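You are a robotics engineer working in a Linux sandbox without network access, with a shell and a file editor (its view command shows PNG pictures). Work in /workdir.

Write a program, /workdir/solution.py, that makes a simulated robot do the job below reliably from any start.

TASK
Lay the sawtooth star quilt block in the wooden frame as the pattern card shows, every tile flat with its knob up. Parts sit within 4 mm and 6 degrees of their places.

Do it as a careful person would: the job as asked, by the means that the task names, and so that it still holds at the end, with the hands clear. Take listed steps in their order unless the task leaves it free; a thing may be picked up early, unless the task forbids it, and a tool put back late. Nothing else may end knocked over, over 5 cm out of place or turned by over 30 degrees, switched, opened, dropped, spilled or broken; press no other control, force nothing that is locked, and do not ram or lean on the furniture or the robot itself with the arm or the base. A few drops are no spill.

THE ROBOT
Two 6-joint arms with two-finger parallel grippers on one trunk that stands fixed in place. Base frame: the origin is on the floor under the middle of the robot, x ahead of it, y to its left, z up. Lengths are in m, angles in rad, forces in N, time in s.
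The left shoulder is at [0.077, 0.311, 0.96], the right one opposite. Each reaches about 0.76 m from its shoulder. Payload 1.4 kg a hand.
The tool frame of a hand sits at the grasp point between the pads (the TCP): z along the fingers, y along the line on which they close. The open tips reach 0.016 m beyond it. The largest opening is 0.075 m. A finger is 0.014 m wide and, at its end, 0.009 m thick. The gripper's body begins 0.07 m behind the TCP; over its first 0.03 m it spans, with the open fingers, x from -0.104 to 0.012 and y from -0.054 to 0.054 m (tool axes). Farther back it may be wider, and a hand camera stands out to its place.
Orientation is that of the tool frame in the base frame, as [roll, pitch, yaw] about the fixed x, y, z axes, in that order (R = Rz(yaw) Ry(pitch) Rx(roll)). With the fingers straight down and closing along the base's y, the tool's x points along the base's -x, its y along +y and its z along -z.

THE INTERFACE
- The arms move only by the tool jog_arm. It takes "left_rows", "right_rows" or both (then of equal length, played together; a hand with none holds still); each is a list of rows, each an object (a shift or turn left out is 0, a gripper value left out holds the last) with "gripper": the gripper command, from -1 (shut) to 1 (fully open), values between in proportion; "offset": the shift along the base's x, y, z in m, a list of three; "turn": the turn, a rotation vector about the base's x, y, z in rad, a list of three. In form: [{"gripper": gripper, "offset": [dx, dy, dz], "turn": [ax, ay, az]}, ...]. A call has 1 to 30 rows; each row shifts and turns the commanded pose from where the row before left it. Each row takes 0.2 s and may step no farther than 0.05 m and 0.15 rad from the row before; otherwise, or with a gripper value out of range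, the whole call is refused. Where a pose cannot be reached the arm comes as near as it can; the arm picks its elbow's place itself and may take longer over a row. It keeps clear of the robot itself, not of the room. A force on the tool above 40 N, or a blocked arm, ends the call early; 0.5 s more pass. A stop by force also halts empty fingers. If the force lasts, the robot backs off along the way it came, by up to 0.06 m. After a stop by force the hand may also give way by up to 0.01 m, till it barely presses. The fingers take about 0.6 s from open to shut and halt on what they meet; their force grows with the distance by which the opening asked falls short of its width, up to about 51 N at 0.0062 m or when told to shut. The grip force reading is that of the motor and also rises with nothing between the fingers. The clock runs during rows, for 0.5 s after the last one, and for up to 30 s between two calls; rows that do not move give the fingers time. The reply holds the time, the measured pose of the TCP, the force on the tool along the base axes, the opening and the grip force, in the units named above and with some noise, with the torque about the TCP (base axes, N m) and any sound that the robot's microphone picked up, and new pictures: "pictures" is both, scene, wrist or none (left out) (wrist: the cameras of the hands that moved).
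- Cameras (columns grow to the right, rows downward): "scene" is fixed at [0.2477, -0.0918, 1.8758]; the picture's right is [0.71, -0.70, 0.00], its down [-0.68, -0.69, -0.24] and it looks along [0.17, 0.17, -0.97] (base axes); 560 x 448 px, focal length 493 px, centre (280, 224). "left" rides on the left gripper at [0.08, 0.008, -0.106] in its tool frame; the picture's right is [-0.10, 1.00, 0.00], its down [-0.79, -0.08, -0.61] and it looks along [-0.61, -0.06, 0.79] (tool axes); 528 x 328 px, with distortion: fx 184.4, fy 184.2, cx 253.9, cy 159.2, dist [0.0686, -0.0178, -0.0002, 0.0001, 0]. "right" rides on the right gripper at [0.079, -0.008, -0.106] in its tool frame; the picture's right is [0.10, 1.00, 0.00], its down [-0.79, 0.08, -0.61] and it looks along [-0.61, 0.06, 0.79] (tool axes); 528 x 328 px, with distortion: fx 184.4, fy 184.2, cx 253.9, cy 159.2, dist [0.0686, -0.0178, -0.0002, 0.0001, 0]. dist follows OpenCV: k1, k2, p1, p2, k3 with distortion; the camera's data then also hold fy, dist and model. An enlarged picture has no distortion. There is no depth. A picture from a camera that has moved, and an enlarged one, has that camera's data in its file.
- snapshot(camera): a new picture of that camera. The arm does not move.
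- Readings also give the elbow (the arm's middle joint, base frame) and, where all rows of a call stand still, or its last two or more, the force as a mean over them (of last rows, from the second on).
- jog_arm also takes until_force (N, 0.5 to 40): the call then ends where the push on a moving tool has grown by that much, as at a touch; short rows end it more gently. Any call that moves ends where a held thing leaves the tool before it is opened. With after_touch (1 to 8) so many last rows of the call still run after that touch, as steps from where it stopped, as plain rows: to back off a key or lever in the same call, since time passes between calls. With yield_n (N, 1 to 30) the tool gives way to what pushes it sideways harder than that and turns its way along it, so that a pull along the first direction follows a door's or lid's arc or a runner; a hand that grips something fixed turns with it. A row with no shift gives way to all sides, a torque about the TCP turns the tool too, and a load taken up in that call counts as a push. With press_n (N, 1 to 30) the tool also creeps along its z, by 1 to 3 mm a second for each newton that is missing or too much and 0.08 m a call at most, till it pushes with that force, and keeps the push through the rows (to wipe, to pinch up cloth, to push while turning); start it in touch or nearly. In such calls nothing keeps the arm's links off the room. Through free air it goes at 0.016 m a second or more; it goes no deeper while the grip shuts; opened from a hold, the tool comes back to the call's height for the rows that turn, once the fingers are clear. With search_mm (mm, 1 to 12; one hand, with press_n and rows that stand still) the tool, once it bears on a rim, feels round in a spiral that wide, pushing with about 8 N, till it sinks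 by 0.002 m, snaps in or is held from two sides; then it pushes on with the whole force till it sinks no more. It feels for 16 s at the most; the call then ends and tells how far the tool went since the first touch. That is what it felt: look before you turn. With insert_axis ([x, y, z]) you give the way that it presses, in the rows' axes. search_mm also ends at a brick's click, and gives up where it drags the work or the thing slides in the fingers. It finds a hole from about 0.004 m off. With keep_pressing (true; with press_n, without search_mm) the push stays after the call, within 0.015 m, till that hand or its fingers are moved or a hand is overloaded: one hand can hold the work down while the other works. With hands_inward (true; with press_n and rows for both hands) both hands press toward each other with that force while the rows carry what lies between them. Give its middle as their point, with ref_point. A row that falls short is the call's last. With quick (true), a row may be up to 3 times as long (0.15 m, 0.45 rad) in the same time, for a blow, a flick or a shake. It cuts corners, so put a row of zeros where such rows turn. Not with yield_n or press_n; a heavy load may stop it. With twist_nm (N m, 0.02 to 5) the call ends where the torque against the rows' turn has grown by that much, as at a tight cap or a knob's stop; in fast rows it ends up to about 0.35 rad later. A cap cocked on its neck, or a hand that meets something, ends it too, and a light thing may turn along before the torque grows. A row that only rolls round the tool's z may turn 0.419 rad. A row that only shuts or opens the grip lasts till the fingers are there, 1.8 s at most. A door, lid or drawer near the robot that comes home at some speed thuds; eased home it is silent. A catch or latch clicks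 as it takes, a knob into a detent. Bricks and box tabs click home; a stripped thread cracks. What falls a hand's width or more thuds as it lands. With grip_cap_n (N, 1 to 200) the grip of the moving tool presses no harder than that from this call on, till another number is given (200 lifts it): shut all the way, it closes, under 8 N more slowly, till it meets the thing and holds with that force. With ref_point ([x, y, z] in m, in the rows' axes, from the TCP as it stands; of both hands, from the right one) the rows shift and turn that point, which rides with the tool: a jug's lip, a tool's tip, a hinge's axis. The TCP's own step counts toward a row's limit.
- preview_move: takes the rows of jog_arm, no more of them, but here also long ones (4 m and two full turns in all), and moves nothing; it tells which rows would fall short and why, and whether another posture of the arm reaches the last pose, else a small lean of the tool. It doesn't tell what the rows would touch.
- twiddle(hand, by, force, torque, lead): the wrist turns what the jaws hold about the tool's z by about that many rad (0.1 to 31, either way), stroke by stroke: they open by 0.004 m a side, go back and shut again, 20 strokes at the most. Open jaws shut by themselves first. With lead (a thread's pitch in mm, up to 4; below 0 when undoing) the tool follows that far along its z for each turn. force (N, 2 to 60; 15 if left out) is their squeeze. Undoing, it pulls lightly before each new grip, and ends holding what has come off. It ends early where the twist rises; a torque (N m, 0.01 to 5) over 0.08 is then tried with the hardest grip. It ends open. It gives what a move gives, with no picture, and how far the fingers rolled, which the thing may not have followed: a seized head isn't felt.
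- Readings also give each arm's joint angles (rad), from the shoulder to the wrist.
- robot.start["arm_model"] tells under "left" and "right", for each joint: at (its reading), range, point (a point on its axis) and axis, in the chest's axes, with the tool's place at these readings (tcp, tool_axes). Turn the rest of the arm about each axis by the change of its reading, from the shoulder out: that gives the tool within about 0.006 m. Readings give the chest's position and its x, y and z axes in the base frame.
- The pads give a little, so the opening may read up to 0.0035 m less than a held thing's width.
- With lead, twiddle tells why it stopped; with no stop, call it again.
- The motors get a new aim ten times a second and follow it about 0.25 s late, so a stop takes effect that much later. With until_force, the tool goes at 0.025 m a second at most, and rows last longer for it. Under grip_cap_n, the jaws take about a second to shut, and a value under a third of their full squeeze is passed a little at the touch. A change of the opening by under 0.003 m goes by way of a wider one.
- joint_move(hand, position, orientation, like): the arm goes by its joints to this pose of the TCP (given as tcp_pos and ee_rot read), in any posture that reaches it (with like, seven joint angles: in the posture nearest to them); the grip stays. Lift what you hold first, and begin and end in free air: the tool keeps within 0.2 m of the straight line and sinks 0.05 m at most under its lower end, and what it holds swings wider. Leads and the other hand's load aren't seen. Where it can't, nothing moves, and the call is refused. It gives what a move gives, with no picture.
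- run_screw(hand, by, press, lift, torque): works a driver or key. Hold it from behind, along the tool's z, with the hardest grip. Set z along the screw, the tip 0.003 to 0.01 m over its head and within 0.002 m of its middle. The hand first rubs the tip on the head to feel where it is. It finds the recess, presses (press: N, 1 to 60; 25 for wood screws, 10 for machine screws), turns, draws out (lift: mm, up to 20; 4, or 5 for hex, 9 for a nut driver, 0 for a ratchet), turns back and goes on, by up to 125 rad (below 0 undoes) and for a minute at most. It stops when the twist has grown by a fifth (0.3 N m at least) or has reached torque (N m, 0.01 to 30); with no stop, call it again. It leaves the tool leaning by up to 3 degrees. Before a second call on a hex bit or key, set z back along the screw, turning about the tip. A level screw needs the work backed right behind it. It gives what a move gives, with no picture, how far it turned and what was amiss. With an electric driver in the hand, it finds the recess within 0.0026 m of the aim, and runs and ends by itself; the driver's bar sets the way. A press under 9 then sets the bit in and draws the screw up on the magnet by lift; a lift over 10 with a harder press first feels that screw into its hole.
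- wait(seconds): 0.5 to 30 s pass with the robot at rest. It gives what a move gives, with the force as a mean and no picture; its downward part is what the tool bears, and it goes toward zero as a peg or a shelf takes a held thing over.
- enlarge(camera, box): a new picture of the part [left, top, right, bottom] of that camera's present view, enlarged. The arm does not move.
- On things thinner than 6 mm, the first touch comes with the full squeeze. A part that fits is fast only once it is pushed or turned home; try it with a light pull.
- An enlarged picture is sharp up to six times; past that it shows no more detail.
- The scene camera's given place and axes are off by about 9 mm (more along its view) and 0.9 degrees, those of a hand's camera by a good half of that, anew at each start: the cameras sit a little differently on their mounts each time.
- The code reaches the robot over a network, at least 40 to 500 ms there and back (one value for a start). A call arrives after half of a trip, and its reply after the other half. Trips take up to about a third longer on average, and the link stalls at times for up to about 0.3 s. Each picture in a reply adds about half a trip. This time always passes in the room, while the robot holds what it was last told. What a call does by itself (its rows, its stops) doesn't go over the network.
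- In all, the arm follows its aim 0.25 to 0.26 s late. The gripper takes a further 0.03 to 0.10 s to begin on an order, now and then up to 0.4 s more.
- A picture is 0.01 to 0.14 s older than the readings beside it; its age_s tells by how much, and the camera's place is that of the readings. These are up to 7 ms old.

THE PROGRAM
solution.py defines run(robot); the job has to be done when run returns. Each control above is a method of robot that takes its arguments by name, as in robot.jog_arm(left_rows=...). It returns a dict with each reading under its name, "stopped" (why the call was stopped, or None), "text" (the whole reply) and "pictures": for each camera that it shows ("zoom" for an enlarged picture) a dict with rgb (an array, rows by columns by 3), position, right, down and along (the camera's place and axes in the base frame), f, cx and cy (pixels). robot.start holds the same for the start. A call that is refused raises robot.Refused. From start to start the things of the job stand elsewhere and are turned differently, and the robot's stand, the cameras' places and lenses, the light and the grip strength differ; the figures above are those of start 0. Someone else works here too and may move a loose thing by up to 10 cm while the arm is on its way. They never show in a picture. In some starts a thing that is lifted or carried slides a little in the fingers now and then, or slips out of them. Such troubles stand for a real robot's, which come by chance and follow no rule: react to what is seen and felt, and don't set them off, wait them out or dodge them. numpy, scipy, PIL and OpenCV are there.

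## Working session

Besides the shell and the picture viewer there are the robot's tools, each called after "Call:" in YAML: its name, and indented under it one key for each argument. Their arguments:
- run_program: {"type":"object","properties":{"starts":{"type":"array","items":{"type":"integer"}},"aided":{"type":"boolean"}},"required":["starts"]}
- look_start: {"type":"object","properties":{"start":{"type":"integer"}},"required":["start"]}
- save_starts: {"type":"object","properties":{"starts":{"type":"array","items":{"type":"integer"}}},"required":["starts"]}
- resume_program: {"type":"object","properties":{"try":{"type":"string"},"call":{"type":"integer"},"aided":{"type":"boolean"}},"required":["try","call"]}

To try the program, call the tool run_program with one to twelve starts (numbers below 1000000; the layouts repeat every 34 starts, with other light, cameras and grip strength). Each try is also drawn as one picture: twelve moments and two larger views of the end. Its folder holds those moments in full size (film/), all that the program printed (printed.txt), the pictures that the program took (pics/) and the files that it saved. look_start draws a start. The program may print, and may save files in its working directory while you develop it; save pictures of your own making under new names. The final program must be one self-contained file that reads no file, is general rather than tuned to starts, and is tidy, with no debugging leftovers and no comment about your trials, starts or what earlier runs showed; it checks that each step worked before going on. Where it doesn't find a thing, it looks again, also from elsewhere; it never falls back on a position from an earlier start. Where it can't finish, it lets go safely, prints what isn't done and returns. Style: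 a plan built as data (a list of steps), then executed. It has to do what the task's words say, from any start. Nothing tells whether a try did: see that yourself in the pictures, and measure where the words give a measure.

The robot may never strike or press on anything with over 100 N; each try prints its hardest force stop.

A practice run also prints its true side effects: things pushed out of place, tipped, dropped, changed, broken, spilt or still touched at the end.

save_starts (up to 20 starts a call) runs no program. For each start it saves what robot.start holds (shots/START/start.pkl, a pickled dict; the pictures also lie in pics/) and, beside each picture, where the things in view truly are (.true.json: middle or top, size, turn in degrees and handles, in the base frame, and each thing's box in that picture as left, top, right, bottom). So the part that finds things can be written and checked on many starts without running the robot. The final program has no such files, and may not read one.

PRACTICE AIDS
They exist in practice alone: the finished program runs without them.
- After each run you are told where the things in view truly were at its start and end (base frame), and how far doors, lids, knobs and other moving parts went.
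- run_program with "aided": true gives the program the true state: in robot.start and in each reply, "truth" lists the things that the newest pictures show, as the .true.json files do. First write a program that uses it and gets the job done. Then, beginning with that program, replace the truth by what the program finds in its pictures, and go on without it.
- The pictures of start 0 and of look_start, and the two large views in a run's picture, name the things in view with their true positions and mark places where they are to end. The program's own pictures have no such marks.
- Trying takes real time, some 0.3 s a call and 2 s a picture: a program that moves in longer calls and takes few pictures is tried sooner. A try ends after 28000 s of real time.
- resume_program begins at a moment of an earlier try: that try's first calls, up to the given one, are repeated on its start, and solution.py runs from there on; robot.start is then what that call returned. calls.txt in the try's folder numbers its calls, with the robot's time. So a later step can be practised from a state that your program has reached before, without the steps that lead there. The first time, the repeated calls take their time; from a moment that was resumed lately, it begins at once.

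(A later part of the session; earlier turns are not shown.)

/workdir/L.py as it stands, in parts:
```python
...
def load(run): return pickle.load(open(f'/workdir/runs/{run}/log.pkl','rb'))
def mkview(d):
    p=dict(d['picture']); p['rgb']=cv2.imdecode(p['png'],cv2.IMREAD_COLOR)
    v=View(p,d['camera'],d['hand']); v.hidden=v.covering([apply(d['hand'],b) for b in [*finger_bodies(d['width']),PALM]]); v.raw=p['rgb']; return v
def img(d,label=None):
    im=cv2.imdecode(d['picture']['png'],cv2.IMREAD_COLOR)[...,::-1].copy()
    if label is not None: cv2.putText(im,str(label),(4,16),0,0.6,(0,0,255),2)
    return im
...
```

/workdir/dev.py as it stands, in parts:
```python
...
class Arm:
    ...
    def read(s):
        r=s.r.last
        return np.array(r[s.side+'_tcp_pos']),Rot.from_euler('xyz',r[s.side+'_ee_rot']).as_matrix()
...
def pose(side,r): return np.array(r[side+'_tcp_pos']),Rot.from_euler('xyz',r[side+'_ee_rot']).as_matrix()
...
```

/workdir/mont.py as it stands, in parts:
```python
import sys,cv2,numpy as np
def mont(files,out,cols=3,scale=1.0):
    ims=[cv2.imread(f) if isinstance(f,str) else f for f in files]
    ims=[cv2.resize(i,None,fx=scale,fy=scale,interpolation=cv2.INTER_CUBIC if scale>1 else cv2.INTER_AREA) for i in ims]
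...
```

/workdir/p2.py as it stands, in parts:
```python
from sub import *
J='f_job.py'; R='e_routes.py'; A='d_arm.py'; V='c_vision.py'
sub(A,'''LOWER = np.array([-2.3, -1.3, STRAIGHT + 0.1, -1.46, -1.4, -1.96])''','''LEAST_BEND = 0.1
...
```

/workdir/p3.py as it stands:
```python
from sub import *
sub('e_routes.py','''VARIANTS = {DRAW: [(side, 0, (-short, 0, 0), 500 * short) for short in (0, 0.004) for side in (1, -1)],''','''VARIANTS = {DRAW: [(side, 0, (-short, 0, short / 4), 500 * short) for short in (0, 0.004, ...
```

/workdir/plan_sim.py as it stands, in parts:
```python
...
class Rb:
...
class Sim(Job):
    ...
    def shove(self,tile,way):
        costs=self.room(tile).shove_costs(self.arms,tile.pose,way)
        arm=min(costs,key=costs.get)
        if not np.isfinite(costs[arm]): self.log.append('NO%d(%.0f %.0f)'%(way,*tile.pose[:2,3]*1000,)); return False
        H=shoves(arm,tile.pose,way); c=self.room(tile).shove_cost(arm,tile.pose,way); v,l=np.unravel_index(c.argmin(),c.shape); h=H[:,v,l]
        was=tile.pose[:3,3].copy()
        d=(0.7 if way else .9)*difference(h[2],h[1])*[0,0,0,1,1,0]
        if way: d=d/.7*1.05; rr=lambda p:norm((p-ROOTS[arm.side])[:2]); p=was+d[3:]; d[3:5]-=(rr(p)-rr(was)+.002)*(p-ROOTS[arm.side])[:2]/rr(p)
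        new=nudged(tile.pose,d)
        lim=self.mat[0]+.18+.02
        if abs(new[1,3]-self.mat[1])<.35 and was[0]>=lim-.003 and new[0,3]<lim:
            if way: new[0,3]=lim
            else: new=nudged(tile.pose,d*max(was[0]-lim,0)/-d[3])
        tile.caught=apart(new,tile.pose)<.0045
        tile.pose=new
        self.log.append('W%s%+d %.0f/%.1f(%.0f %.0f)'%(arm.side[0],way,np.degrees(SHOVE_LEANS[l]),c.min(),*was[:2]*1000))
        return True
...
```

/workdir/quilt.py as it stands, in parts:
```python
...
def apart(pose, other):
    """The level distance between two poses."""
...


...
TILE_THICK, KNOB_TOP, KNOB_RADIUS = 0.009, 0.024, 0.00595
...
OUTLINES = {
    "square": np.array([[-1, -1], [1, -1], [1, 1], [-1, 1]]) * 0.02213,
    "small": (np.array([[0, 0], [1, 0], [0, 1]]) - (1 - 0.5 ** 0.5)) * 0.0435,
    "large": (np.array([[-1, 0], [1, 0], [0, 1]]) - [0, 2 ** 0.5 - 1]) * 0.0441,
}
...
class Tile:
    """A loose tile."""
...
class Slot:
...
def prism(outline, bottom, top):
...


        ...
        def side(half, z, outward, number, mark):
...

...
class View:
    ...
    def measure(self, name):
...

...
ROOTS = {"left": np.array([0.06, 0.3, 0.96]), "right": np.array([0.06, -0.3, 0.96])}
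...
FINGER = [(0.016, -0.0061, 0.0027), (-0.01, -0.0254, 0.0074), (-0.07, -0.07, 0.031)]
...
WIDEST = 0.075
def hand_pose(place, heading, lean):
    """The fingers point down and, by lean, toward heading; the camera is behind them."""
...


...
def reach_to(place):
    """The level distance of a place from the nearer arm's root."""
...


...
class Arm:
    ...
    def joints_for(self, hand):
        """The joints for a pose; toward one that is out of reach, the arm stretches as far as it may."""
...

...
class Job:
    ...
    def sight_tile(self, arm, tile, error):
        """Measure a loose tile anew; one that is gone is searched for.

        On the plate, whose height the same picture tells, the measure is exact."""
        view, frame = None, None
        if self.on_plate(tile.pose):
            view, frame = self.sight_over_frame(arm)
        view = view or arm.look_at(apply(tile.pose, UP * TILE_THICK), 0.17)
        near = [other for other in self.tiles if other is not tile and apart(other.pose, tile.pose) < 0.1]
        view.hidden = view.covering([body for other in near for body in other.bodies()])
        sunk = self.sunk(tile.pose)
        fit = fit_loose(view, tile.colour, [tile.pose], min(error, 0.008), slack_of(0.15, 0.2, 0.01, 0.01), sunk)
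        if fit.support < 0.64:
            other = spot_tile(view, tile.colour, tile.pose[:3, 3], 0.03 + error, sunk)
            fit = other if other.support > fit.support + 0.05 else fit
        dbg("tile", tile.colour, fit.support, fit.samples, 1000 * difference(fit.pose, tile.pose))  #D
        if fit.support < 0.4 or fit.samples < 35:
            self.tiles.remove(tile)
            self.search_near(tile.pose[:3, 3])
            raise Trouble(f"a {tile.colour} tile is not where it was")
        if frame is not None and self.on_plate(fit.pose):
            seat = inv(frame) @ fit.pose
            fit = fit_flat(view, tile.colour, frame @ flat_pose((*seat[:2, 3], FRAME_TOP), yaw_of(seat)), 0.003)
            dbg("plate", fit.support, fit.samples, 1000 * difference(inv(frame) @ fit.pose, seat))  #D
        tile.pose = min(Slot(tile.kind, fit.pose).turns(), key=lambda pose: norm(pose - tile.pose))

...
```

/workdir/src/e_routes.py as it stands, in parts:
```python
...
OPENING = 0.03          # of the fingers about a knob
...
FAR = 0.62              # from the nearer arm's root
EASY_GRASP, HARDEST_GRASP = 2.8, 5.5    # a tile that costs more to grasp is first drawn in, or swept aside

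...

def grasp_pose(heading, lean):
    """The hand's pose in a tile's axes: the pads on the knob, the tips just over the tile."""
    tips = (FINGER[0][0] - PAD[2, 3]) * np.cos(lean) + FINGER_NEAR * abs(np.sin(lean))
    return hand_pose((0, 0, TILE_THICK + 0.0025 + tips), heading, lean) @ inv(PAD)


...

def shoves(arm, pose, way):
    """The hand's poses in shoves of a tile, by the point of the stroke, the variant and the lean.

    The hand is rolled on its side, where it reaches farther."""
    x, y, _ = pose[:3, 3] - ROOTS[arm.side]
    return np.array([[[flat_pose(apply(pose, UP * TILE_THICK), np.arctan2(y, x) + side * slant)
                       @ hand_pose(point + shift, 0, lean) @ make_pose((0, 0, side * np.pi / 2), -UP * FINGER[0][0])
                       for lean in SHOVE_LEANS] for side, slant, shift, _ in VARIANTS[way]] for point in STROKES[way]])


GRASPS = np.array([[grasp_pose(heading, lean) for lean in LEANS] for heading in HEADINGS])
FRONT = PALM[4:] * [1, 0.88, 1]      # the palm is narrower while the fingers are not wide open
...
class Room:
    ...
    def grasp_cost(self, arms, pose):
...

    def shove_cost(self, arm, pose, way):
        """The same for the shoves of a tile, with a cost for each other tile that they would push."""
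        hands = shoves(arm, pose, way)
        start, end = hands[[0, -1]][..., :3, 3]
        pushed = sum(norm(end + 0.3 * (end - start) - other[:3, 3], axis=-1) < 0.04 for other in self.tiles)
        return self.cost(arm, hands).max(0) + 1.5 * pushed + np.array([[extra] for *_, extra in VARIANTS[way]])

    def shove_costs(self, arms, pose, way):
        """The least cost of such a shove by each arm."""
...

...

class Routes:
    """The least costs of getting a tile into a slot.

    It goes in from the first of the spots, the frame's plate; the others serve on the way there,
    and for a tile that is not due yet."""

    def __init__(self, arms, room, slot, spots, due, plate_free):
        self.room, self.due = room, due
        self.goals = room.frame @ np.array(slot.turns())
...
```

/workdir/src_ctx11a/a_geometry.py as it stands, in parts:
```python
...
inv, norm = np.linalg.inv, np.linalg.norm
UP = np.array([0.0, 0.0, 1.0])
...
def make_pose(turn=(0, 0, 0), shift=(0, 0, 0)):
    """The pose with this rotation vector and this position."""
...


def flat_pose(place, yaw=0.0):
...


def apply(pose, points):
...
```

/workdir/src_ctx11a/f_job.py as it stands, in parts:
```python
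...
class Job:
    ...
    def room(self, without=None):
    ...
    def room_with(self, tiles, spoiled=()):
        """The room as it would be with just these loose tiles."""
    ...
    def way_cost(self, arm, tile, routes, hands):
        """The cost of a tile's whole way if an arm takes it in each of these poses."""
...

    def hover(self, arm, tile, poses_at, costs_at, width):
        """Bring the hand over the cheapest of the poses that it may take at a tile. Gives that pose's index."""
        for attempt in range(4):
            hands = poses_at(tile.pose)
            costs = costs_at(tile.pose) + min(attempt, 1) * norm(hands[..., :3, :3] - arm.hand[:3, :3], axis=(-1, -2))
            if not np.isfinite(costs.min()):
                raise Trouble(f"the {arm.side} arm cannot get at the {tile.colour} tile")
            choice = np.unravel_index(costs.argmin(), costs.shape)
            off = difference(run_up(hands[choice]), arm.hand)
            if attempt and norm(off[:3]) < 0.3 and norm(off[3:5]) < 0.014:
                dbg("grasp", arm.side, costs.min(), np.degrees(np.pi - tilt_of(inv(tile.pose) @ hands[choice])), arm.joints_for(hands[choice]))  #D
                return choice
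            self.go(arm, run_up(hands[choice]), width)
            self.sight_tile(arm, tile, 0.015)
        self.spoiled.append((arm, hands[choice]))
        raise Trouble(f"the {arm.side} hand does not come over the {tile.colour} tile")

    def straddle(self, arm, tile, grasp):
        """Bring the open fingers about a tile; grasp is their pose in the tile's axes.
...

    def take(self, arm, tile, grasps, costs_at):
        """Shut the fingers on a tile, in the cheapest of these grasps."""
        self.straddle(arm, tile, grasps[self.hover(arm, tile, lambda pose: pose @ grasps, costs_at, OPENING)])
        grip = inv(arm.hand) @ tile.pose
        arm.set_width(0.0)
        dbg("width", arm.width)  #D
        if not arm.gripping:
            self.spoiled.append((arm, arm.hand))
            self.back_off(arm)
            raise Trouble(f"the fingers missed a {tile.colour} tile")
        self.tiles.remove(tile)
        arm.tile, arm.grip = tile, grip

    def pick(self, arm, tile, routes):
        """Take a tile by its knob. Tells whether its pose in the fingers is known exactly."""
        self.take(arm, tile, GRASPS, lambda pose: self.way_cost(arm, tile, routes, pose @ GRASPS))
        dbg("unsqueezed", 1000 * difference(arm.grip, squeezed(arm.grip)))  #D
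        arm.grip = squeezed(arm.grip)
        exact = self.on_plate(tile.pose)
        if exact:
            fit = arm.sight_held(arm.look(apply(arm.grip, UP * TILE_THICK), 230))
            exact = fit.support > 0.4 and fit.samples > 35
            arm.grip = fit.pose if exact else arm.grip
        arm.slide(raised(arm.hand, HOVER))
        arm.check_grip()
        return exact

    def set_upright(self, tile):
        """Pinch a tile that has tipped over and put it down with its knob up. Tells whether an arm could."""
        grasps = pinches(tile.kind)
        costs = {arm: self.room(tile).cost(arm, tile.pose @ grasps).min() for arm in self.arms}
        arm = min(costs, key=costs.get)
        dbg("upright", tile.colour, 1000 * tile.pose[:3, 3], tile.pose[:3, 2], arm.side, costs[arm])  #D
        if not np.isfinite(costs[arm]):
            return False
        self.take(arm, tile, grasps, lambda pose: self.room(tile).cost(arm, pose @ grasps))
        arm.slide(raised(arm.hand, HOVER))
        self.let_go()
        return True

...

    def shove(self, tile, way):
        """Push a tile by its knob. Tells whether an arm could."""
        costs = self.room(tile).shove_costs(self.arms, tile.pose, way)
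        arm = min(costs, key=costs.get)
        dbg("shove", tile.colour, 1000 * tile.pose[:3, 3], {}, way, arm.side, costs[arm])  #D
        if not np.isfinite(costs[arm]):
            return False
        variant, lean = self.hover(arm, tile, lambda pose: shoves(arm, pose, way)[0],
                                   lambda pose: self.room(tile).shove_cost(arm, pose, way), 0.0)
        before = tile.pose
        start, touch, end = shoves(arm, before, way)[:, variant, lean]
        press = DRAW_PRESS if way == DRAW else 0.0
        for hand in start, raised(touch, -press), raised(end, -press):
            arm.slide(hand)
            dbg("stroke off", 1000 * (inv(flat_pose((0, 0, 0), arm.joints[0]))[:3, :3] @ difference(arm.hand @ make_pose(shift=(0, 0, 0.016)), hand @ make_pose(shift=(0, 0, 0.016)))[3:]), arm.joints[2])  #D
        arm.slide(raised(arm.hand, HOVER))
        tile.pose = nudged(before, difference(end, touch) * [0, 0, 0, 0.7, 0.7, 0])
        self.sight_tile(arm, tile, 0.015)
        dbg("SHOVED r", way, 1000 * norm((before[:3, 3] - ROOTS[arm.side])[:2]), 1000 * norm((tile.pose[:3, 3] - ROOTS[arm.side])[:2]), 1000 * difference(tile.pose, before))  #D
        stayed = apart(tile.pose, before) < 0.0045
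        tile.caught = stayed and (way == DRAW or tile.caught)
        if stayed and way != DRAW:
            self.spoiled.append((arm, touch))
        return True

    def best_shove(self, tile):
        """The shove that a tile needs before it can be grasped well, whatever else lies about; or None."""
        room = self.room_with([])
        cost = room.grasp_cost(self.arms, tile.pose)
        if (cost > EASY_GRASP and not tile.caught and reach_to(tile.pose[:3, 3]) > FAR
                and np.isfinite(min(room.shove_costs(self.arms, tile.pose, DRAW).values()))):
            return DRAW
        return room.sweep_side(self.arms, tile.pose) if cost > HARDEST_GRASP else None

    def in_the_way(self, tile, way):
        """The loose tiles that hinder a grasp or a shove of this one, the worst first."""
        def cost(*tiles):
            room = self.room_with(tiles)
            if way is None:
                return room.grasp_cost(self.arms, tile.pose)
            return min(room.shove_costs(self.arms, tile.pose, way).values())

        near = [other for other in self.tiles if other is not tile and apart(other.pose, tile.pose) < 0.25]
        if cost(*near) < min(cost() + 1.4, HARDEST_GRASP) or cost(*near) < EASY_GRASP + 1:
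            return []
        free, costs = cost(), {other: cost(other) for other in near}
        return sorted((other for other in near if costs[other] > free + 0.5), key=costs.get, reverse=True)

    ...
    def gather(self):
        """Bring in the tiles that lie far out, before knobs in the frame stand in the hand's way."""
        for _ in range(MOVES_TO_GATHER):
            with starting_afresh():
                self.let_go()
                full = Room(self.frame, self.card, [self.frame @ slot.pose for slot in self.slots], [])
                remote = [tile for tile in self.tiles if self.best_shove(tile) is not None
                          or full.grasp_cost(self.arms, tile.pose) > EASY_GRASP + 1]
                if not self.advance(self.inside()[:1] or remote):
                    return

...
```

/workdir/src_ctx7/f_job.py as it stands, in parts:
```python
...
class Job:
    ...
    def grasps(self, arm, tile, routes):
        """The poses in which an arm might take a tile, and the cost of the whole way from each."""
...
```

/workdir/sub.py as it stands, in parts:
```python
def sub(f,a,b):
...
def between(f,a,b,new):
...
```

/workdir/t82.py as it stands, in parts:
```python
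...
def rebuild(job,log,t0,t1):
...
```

```bash
cd /workdir && cp -r src src_ctx12a && python3 - <<'E'
from sub import *
between('e_routes.py','EASY_GRASP, HARDEST_GRASP =','def grasp_pose','''EASY, HARDEST = 2.8, 5.5    # a tile that costs more to grasp is first drawn in, or moved aside

# Shoves: the way of the fingertips, outward, to the left and up. The shut fingers draw a tile by the top of its
# knob or sweep it by the knob's side; where that is out of reach, one open finger drags it by its nearest corner.
# A draw is short, so that a tile which catches on something is not tipped over.
DRAW, SWEEPS, DRAGS = 0, (1, -1), (2, -2)       # to the left, to the right
STROKES = {DRAW: np.array([(0.011, 0, 0.02), (0.011, 0, 0.012), (-0.005, 0, 0.012)]),
           **{way: np.array([(0.007, -0.023, 0.005), (0.007, -0.009, 0.005), (-0.007, 0.026, 0.005)]) * (1, way, 1)
              for way in SWEEPS},
           **{way: np.array([(0, 0, 0.012), (0, 0, 0), (-0.012, 0.016 * way, 0)]) for way in DRAGS}}
# Their variants: to which side the hand is rolled, how it slants, a shift of the stroke, and a cost.
VARIANTS = {DRAW: [(side, 0, (-short, 0, short / 4), 500 * short) for short in (0, 0.004) for side in (1, -1)],
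            **{way: [(way, 0.3, (0, 0, 0), -0.8), (way, 0.15, (0, 0, 0), -0.4), (way, 0, (0, 0, 0), 0),
                     (way, 0, (-0.003, 0, 0.004), 2)] for way in SWEEPS},
            **{way: [(side, 0, (0, 0, 0), 2.5) for side in (1, -1)] for way in DRAGS}}
SHOVE_PRESS = 0.008     # so much lower the fingers aim while they rest on a tile
SHOVE_LEANS = np.radians([25, 35, 40, 45, 48, 51, 54, 56, 58, 60, 62, 64, 66])


''')
between('e_routes.py','def shoves(arm, pose, way)','GRASPS = np.array','''def shoves(arm, tile, way):
    """The hand's poses in shoves of a tile, by the point of the stroke, the variant and the lean.

    The hand is rolled on its side, where it reaches farther."""
    spot, finger, leans = apply(tile.pose, UP * TILE_THICK), 0.0, SHOVE_LEANS
    if way in DRAGS:
        corners = apply(tile.pose, prism(0.5 * OUTLINES[tile.kind], TILE_THICK, TILE_THICK))
        spot = corners[norm(corners - ROOTS[arm.side], axis=1).argmin()]
        finger, leans = WIDEST / 2 + FINGER[0][2], leans + 0.1
    x, y, _ = spot - ROOTS[arm.side]
    return np.array([[[flat_pose(spot, np.arctan2(y, x) + side * slant) @ hand_pose(point + shift, 0, lean)
                       @ make_pose((0, 0, side * np.pi / 2), (-finger, 0, -FINGER[0][0]))
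                       for lean in leans] for side, slant, shift, _ in VARIANTS[way]] for point in STROKES[way]])


''')
between('e_routes.py','    def shove_cost(self','class Routes','''    def shove_cost(self, arm, tile, way):
        """The same for the shoves of a tile, with a cost for each other tile that they would push."""
        hands = shoves(arm, tile, way)
        start, end = hands[[0, -1]][..., :3, 3]
        pushed = sum(norm(end + 0.3 * (end - start) - other[:3, 3], axis=-1) < 0.04 for other in self.tiles)
        return self.cost(arm, hands).max(0) + 1.5 * pushed + np.array([[extra] for *_, extra in VARIANTS[way]])

    def best_shover(self, arms, tile, way):
        """The least cost of such a shove, and the arm that has it."""
        return min(((self.shove_cost(arm, tile, way).min(), arm) for arm in arms), key=lambda option: option[0])

    def ways_aside(self, arms, pose):
        """The sweep and the drag toward the nearest place where a tile can be grasped; inward is the harder way."""
        def remoteness(shift):
            return self.grasp_cost(arms, make_pose(shift=(*shift, 0)) @ pose) + np.abs(shift) @ [300, 8]

        _, left = min(product((0, -0.03, -0.06, -0.12), np.arange(-0.275, 0.3, 0.05)), key=remoteness)
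        return [ways[int(left < 0)] for ways in (SWEEPS, DRAGS)]


''')
between('f_job.py','    def shove(self, tile, way)','        for hand in start, raised','''    def shove(self, tile, way):
        """Push a tile along the table. Tells whether an arm could."""
        cost, arm = self.room(tile).best_shover(self.arms, tile, way)
        dbg("shove", tile.colour, 1000 * tile.pose[:3, 3], {}, way, arm.side, cost)  #D
        if not np.isfinite(cost):
            return False
        variant, lean = self.hover(arm, tile, lambda: shoves(arm, tile, way)[0],
                                   lambda: self.room(tile).shove_cost(arm, tile, way), WIDEST * (way in DRAGS))
        before = tile.pose
        start, touch, end = shoves(arm, tile, way)[:, variant, lean]
        press = 0.0 if way in SWEEPS else SHOVE_PRESS
''')
between('f_job.py','''        room = self.room_with([])
        cost = room.grasp_cost''','    def in_the_way','''        room = self.room_with([])
        cost = room.grasp_cost(self.arms, tile.pose)
        if (cost > EASY and not tile.caught and reach_to(tile.pose[:3, 3]) > FAR
                and room.best_shover(self.arms, tile, DRAW)[0] < HARDEST):
            return DRAW
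        if cost > HARDEST:
            return min(room.ways_aside(self.arms, tile.pose), key=lambda way: room.best_shover(self.arms, tile, way)[0])
        return None

''')
sub('f_job.py','''            if way is None:
                return room.grasp_cost(self.arms, tile.pose)
            return min(room.shove_costs(self.arms, tile.pose, way).values())
''','''            return room.grasp_cost(self.arms, tile.pose) if way is None else room.best_shover(self.arms, tile, way)[0]
''')
sub('f_job.py','min(cost() + 1.4, HARDEST_GRASP) or cost(*near) < EASY_GRASP + 1','min(cost() + 1.4, HARDEST) or cost(*near) < EASY + 1')
sub('f_job.py','> EASY_GRASP + 1]','> EASY + 1]')
sub('f_job.py','''    def hover(self, arm, tile, poses_at, costs_at, width):
        """Bring the hand over the cheapest of the poses that it may take at a tile. Gives that pose's index."""
        for attempt in range(4):
            hands = poses_at(tile.pose)
            costs = costs_at(tile.pose) + min''','''    def hover(self, arm, tile, poses_now, costs_now, width):
        """Bring the hand over the cheapest of the poses that it may take at a tile. Gives that pose's index."""
        for attempt in range(4):
            hands = poses_now()
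            costs = costs_now() + min''')
sub('f_job.py','''    def take(self, arm, tile, grasps, costs_at):
        """Shut the fingers on a tile, in the cheapest of these grasps."""
        self.straddle(arm, tile, grasps[self.hover(arm, tile, lambda pose: pose @ grasps, costs_at, OPENING)])''','''    def take(self, arm, tile, grasps, cost_of):
        """Shut the fingers on a tile, in the cheapest of these grasps."""
        choice = self.hover(arm, tile, lambda: tile.pose @ grasps, lambda: cost_of(tile.pose @ grasps), OPENING)
        self.straddle(arm, tile, grasps[choice])''')
sub('f_job.py','lambda pose: self.way_cost(arm, tile, routes, pose @ GRASPS))','lambda hands: self.way_cost(arm, tile, routes, hands))')
sub('f_job.py','lambda pose: self.room(tile).cost(arm, pose @ grasps))','lambda hands: self.room(tile).cost(arm, hands))')
E
grep -n "EASY_GRASP\|HARDEST_GRASP\|DRAW_PRESS\|shove_costs\|sweep_side\|SWEEP_LEFT" src/*.py; python3 build.py; cat src/a_geometry.py | sed -n 1,81p
```

```text
"""Lay the sawtooth star quilt block in its frame, as the pattern card shows.

The hand cameras do all the measuring: edge models of the frame and the tiles are fitted
to their pictures, so that hand, tile and frame are known relative to one another.
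Poses are 4 x 4 matrices in the base frame; lengths are in m and angles in rad.
"""
from contextlib import contextmanager, suppress
from dataclasses import dataclass
from itertools import count, product

import cv2
import numpy as np
from scipy.linalg import block_diag
from scipy.optimize import minimize
from scipy.spatial.transform import Rotation

inv, norm = np.linalg.inv, np.linalg.norm
UP = np.array([0.0, 0.0, 1.0])


import sys; sys.path.insert(0, "/workdir"); from debug import dbg, record, save  #D


class Trouble(Exception):
    """A step did not work."""


# ---------------------------------------------------------------- poses

def make_pose(turn=(0, 0, 0), shift=(0, 0, 0)):
    """The pose with this rotation vector and this position."""
    pose = np.eye(4)
    pose[:3, :3] = cv2.Rodrigues(np.array(turn, float))[0]
    pose[:3, 3] = shift
    return pose


def flat_pose(place, yaw=0.0):
    return make_pose((0, 0, yaw), place)


def apply(pose, points):
    return np.asarray(points) @ pose[:3, :3].T + pose[:3, 3]


def nudged(pose, step):
    """The pose turned about its own origin by step[:3] and shifted by step[3:]."""
    moved = make_pose(step[:3]) @ pose
    moved[:3, 3] = pose[:3, 3] + step[3:]
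    return moved


def raised(pose, height):
    return make_pose(shift=(0, 0, height)) @ pose


def difference(pose, origin):
    """The step that nudges origin into pose."""
    turn = Rotation.from_matrix(pose[:3, :3] @ origin[:3, :3].T).as_rotvec()
    return np.r_[turn, pose[:3, 3] - origin[:3, 3]]


def yaw_of(pose):
    return np.arctan2(pose[1, 0] - pose[0, 1], pose[0, 0] + pose[1, 1])


def tilt_of(pose):
    return np.arccos(np.clip(pose[2, 2], -1, 1))


def apart(pose, other):
    """The level distance between two poses."""
    return norm(pose[:2, 3] - other[:2, 3])


def ring(number):
    """Level unit vectors all round."""
    angles = np.arange(number) * 2 * np.pi / number
    return np.c_[np.cos(angles), np.sin(angles), np.zeros(number)]
```

```bash
cd /workdir && sed -i 's/press = 0.0 if way in SWEEPS else SHOVE_PRESS/press = 0.0 if way in SWEEPS else SHOVE_PRESS/' src/f_job.py && python3 - <<'E'
s=open('plan_sim.py').read()
s=s.replace("""        costs=self.room(tile).shove_costs(self.arms,tile.pose,way)
        arm=min(costs,key=costs.get)
        if not np.isfinite(costs[arm]):""","""        cost,arm=self.room(tile).best_shover(self.arms,tile,way)
        if not np.isfinite(cost):""").replace("shoves(arm,tile.pose,way)","shoves(arm,tile,way)").replace("shove_cost(arm,tile.pose,way)","shove_cost(arm,tile,way)").replace("        if way: d=d/.7*1.05;","        if abs(way)==1: d=d/.7*1.05;")
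open('plan_sim.py','w').write(s)
E
cat > t94.py <<'E'
from t82 import *
log=pickle.load(open('runs/029_start94/log.pkl','rb'))
job=Sim(Rb(0)); job.log=[]; rebuild(job,log,60,300)
room=job.room_with([])
for p in [(.738,.056),(.741,.06),(.728,.045),(.72,.03),(.72,.01),(.72,-.01),(.72,-.04),(.72,-.08)]:
    t=Tile('blue',flat_pose((*p,.74),2.26)); out=[]
    for way in (0,1,-1,2,-2):
        c,a=room.best_shover(job.arms,t,way); C=room.shove_cost(a,t,way); v,l=np.unravel_index(C.argmin(),C.shape)
        out.append('%d:%s %.1f v%d %.0f q%.2f'%(way,a.side[0],c,v,np.degrees(SHOVE_LEANS[l]),a.joints_for(shoves(a,t,way)[1,v,l])[2]))
    print(p,job.best_shove(t),out)
E
OMP_NUM_THREADS=1 python3 t94.py; P=-0.11,0 OMP_NUM_THREADS=1 python3 plan_sim.py 26 26 | head -1 | cut -c1-1200
```

```text
(0.738, 0.056) -2 ['0:l inf v0 25 q0.61', '1:l inf v0 25 q0.61', '-1:l inf v0 25 q0.61', '2:l 6.5 v1 66 q0.77', '-2:l 6.5 v1 66 q0.77']
(0.741, 0.06) -2 ['0:l inf v0 25 q0.61', '1:l inf v0 25 q0.61', '-1:l inf v0 25 q0.61', '2:l 6.7 v1 66 q0.75', '-2:l 6.7 v1 66 q0.75']
(0.728, 0.045) -2 ['0:l inf v0 25 q0.61', '1:r 9.0 v3 66 q0.42', '-1:r 8.9 v3 66 q0.42', '2:l 6.0 v1 66 q0.86', '-2:l 6.0 v1 66 q0.86']
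(0.72, 0.03) -2 ['0:r 5.8 v0 60 q0.41', '1:r 7.4 v3 58 q0.49', '-1:r 8.0 v3 58 q0.50', '2:r 5.7 v1 60 q0.81', '-2:r 5.7 v1 60 q0.81']
(0.72, 0.01) 0 ['0:r 4.5 v0 60 q0.64', '1:r 4.9 v2 56 q0.53', '-1:r 5.7 v2 56 q0.53', '2:r 5.2 v1 58 q0.87', '-2:r 5.2 v1 58 q0.87']
(0.72, -0.01) 0 ['0:r 3.9 v0 60 q0.78', '1:r 4.1 v2 56 q0.70', '-1:r 4.6 v2 54 q0.62', '2:r 4.9 v1 56 q0.91', '-2:r 4.9 v1 56 q0.91']
(0.72, -0.04) 0 ['0:r 3.1 v1 54 q0.77', '1:r 3.4 v1 56 q0.68', '-1:r 3.5 v2 51 q0.70', '2:r 4.6 v1 54 q0.98', '-2:r 4.6 v1 54 q0.98']
(0.72, -0.08) 0 ['0:r 2.3 v1 51 q0.86', '1:r 2.7 v2 48 q0.79', '-1:r 2.6 v2 48 q0.79', '2:r 4.3 v1 51 q1.04', '-2:r 4.3 v1 51 q1.04']
26 [0.52, -0.09] moves 32 left 0 worst 4.9 slot 1.3 q2 1.11 lean 36 18s Wr+0 48/2.8(739 -425) Wr+0 45/2.1(725 -422) Wr+0 56/2.7(751 -120) Wr+0 51/2.3(737 -124) Wr+0 48/2.0(723 -127) Wr-1 45/2.1(720 -128) Wr+0 48/1.8(726 -165) Wr+0 45/1.6(720 -166) Tr44/4.9*0.47>T0.9 Wr+0 56/2.7(774 -264) Wr+0 54/2.1(760 -265) Wr+0 48/1.8(745 -265) Wr+0 45/1.5(731 -266) Tl47/4.0*0.82>T1.6 Wl-2 66/6.5(735 51) Wl-2 64/5.9(720 32) Wr+0 58/4.9(720 14) Wr-2 56/5.5(720 14) Wr+0 58/3.9(722 -9) Wr-1 54/4.9(720 -10) Wr+0 56/3.2(732 -46) Wr+0 51/3.0(720 -50) Wr-1 51/3.5(720 -50) Wr+0 54/2.6(730 -86) Wr+0 48/2.3(720 -90) Wr-1 48/2.7(720 -90) Wr+0 48/2.2(728 -126) Wr+0 48/1.9(720 -128) Wr+0 45/1.6(720 -167) Tr44/4.7*0.50>T1.6 G33 Tr44/2.3*0.74>P0.9 Tr47/3.1*0.69>P1.3 Tr35/1.8*0.79>P0.7Traceback (most recent call last):
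  File "/workdir/plan_sim.py", line 64, in <module>
    job=sim(i)
  File "/workdir/plan_sim.py", line 60, in sim
    print(i,F['centre'][:2],'moves',sum(s.moves for s in job.slots),'left',sum(s.laid is None for s in job.slots),'worst %.1f slot %.1f q2 %.2f lean %.0f'%(job.worst,job.worstslot,job.minq,job.maxlean),'%.0fs'%(time.time()-t0)," ".join(list(dict.fromkeys(l for l in job.log if l[0] in "WNG" or "*" in l))[:44]),flush=True)
    ~~~~~^^^^^^^^^^^^^^^^^^^^^^^^^^^^^^^^^^^^^^^^^^^^^^^^^^^^^^^^^^^^^^^^^^^^^^^^^^^^^^^^^^^^^^^^^^^^^^^^^^^^^^^^^^^^^^^^^^^^^^^^^^^^^^^^^^^^^^^^^^^^^^^^^^^^^^^^^^^^^^^^^^^^^^^^^^^^^^^^^^^^^^^^^^^^^^^^^^^^^^^^^^^^^^^^^^^^^^^^^^^^^^^^^^^^^^^^^^^^^^^^^^^^^^^^^^^^^^^^^^^^^^^^^^^^^^^^^^^^^^^^^^^^^^^^^^^^^^^^^^^^^^^^^^^^^^^^^
BrokenPipeError: [Errno 32] Broken pipe
Exception ignored on flushing sys.stdout:
BrokenPipeError: [Errno 32] Broken pipe
```

```bash
cd /workdir && grep -n -B9 "not where it was" runs/029_start53/dbg.txt | grep -E "choose|tile |spot|TROUBLE|shove|grasp" | cut -c1-150 | head -24; echo; grep -n -B9 "not where it was" runs/029_start50/dbg.txt | grep -E "choose|tile |spot|TROUBLE|shove|grasp" | cut -c1-150 | head -16
```

```text
255- 411.0 v95 choose green [ 67.75 -67.75] 6.253 right green [ 678.9  -116.03  749.65]
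256- 415.4 v96 tile green 0.681 31 [ 383.12  -32.31 1655.65    4.91    5.81  -12.05]
257- 419.2 v98 spot green 0.773 153 [ 677.97 -117.49  744.08] 10.578 -4.646
259: 419.2 v98 TROUBLE a green tile is not where it was
260- 419.2 v98 choose green [ 67.75 -67.75] 6.497 right green [ 677.97 -117.49  744.08]
261- 423.3 v99 tile green 0.554 22 [11.81 34.71  0.59 -1.42  3.24  0.69]
262- 427.3 v101 spot green 0.739 107 [ 679.29 -117.33  743.48] 10.425 -4.643
264: 427.3 v101 TROUBLE a green tile is not where it was
265- 427.3 v101 choose green [ 67.75 -67.75] 6.614 right green [ 679.29 -117.33  743.48]
266- 431.7 v102 tile green 0.683 28 [11.89 38.63  2.5  -2.39  3.11  1.74]
267- 435.1 v104 spot green 0.763 153 [ 678.68 -117.09  744.53] 10.486 -4.704
269: 435.1 v104 TROUBLE a green tile is not where it was
270- 435.1 v104 choose green [ 67.75 -67.75] 6.531 right green [ 678.68 -117.09  744.53]
271- 439.1 v105 tile green 0.563 24 [23.03 54.73 25.51 -1.45  2.37  0.44]
272- 443.1 v107 spot green 0.743 107 [ 679.18 -116.54  743.33] 10.506 -4.552
274: 443.1 v107 TROUBLE a green tile is not where it was
275- 443.1 v107 choose green [ 67.75 -67.75] 6.657 right green [ 679.18 -116.54  743.33]
276- 447.3 v108 tile green 0.598 25 [12.06 25.08  0.8  -2.43  2.65  1.45]
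277- 451.3 v110 spot green 0.730 107 [ 679.12 -116.58  743.72] 10.585 -4.567
279: 451.3 v110 TROUBLE a green tile is not where it was
280- 451.3 v110 choose green [ 67.75 -67.75] 6.654 right green [ 679.12 -116.58  743.72]
281- 455.5 v111 tile green 0.579 22 [19.89 48.8   9.68 -1.3   2.04  1.12]
282- 459.4 v113 spot green 0.753 107 [ 679.01 -116.68  743.42] 10.575 -4.593
284: 459.4 v113 TROUBLE a green tile is not where it was

596- 761.2 v204 choose yellow [-58.34  32.18] 3.221 left yellow [207.81   2.04 740.81]
597- 765.9 v205 tile yellow 0.752 136 [11.03 -0.98  4.72 -5.4  -1.77 -1.69]
598- 765.9 v205 grasp left 3.349 10.000 [-0.96  0.75  1.72  0.83 -0.11 -0.75]
599- 767.7 v206 tile yellow 0.365 125 [-6.81 -4.69  2.74  0.59 -0.55 -0.93]
600- 772.0 v208 spot yellow 0.676 136 [204.54  -0.58 738.25] 0.413 123.902
602: 772.0 v208 TROUBLE a yellow tile is not where it was
603- 772.0 v208 choose yellow [-58.34  32.18] 3.272 left yellow [204.54  -0.58 738.25]
604- 777.3 v209 tile yellow 0.624 102 [ 5.94 26.16 -8.96 -4.12  1.02  1.82]
605- 777.3 v209 grasp left 3.403 10.000 [-0.96  0.75  1.71  0.84 -0.13 -0.74]
606- 780.2 v210 tile yellow 0.343 123 [ -2.21 -25.2   10.53   3.33  -0.41  -1.26]
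607- 784.6 v212 spot yellow 0.685 136 [204.78  -0.83 738.22] 0.577 123.927
609: 784.6 v212 TROUBLE a yellow tile is not where it was
610- 784.6 v212 choose yellow [-58.34  32.18] 3.280 left yellow [204.78  -0.83 738.22]
611- 789.9 v213 tile yellow 0.639 102 [ 0.91 26.83 -6.74 -4.04  1.19  1.47]
612- 789.9 v213 grasp left 3.415 10.000 [-0.96  0.76  1.71  0.84 -0.13 -0.74]
613- 792.8 v214 tile yellow 0.353 122 [ -2.33 -24.2    5.35   2.9   -0.26  -0.77]
```

```bash
cd /workdir && cat > t95.py <<'E'
from L import *
a=load('029_start53'); ims=[cv2.resize(img(a['views'][i],i),(528,328)) for i in (96,98,99)]; del a
b=load('029_start50'); ims+=[cv2.resize(img(b['views'][i],i),(528,328)) for i in (205,206,208)]
v=mkview(b['views'][206]); ims.append(cv2.cvtColor((255*v.measure('yellow')).astype(np.uint8),cv2.COLOR_GRAY2BGR)); ims.append(cv2.cvtColor(v.hidden,cv2.COLOR_GRAY2BGR))
mont([cv2.resize(i,(528,328)) for i in ims],'v/a.png',3,0.9)
print(v.raw[::20,::20][5:11,10:16].astype(int).reshape(-1,3)[::3].tolist())
E
python3 t95.py
```

```text
[[46, 48, 48], [44, 46, 46], [45, 50, 49], [45, 48, 46], [47, 51, 52], [121, 106, 14], [81, 65, 23], [68, 53, 21], [25, 25, 19], [73, 63, 46], [24, 24, 18], [72, 59, 13]]
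```

View /workdir/v/a.png

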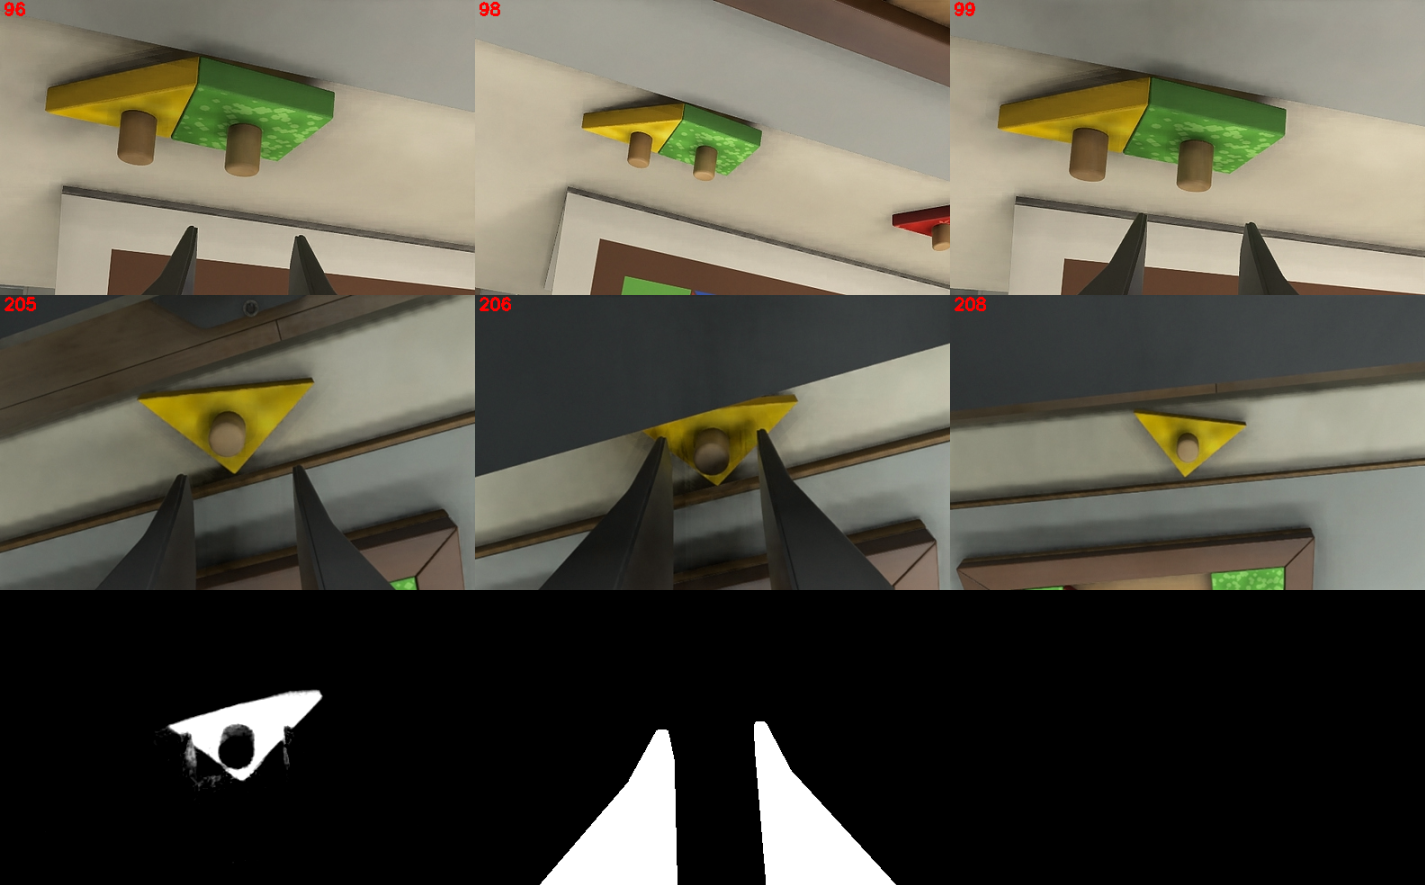

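```bash
cd /workdir && awk '$1>150 && $1<475' runs/029_start53/dbg.txt | grep -E "spot|shove |SHOVED|choose" | cut -c1-130 | tail -32
```

```text
 168.7 v40 SHOVED r -1 649.367 647.759 [ -65.75  -38.18 -225.08    8.38  -26.17    0.25]
 168.7 v40 shove green [669.06 -79.46 751.94] {} 0 right 1.013
 178.8 v42 SHOVED r 0 647.779 644.761 [15.15 15.53 63.44 -3.33  0.33  2.47]
 178.8 v42 shove green [666.55 -81.35 752.09] {} -1 right 2.225
 188.6 v44 SHOVED r -1 643.767 645.660 [ -19.62  -74.01 -116.09   11.93  -30.56   -0.78]
 188.6 v44 shove red [724.89  49.47 743.38] {} 0 left 2.098
 210.3 v46 SHOVED r 0 721.489 709.520 [ -1.23   1.4   -0.41 -12.12   1.81   1.32]
 210.3 v46 shove red [722.71  46.55 744.15] {} 0 left 2.134
 219.5 v48 SHOVED r 0 708.748 696.623 [ -0.48  -5.84   9.86 -11.28   4.46   1.05]
 219.5 v48 shove red [710.9   51.79 743.97] {} 0 left 1.906
 228.8 v50 SHOVED r 0 695.683 683.323 [ -2.05  -4.06  32.69 -11.94   3.38   1.81]
 228.8 v50 choose green [67.75 67.75] 3.770 right green [ 540.14 -365.6   741.46]
 257.8 v55 choose green [67.75 67.75] 0.822 right green [475.98 -91.48 767.11]
 286.5 v66 choose green [-67.75  67.75] 3.632 right green [ 635.73 -218.83  742.76]
 305.9 v71 choose green [-67.75  67.75] 0.132 right green [474.89 -90.67 765.42]
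 334.4 v80 choose green [-67.75 -67.75] 5.403 left green [671.78 158.66 745.17]
 363.9 v85 choose green [-67.75 -67.75] 0.428 right green [473.88 -89.98 767.29]
 411.0 v95 choose green [ 67.75 -67.75] 6.253 right green [ 678.9  -116.03  749.65]
 419.2 v98 spot green 0.773 153 [ 677.97 -117.49  744.08] 10.578 -4.646
 419.2 v98 choose green [ 67.75 -67.75] 6.497 right green [ 677.97 -117.49  744.08]
 427.3 v101 spot green 0.739 107 [ 679.29 -117.33  743.48] 10.425 -4.643
 427.3 v101 choose green [ 67.75 -67.75] 6.614 right green [ 679.29 -117.33  743.48]
 435.1 v104 spot green 0.763 153 [ 678.68 -117.09  744.53] 10.486 -4.704
 435.1 v104 choose green [ 67.75 -67.75] 6.531 right green [ 678.68 -117.09  744.53]
 443.1 v107 spot green 0.743 107 [ 679.18 -116.54  743.33] 10.506 -4.552
 443.1 v107 choose green [ 67.75 -67.75] 6.657 right green [ 679.18 -116.54  743.33]
 451.3 v110 spot green 0.730 107 [ 679.12 -116.58  743.72] 10.585 -4.567
 451.3 v110 choose green [ 67.75 -67.75] 6.654 right green [ 679.12 -116.58  743.72]
 459.4 v113 spot green 0.753 107 [ 679.01 -116.68  743.42] 10.575 -4.593
 459.4 v113 choose green [ 67.75 -67.75] 6.649 right green [ 679.01 -116.68  743.42]
 467.1 v116 spot green 0.747 107 [ 678.89 -115.86  743.47] 10.567 85.571
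 467.1 v116 choose green [ 67.75 -67.75] 6.640 right green [ 678.89 -115.86  743.47]
```

```bash
cd /workdir && python3 - <<'E'
from sub import *
sub('f_job.py','''        near = [other for other in self.tiles if other is not tile and apart(other.pose, tile.pose) < 0.1]
''','''        near = [other for other in self.tiles if 0.025 < apart(other.pose, tile.pose) < 0.1]
''')
sub('f_job.py','''        if fit.support < 0.4 or fit.samples < 35:
            self.tiles.remove(tile)
''','''        if fit.support < 0.33 or fit.samples < 35:
            self.spoiled.append((arm, arm.hand))
            self.tiles.remove(tile)
''')
E
python3 build.py && awk 'length>120' final.py; cp quilt.py solution.py
```

```text
(no output)
```

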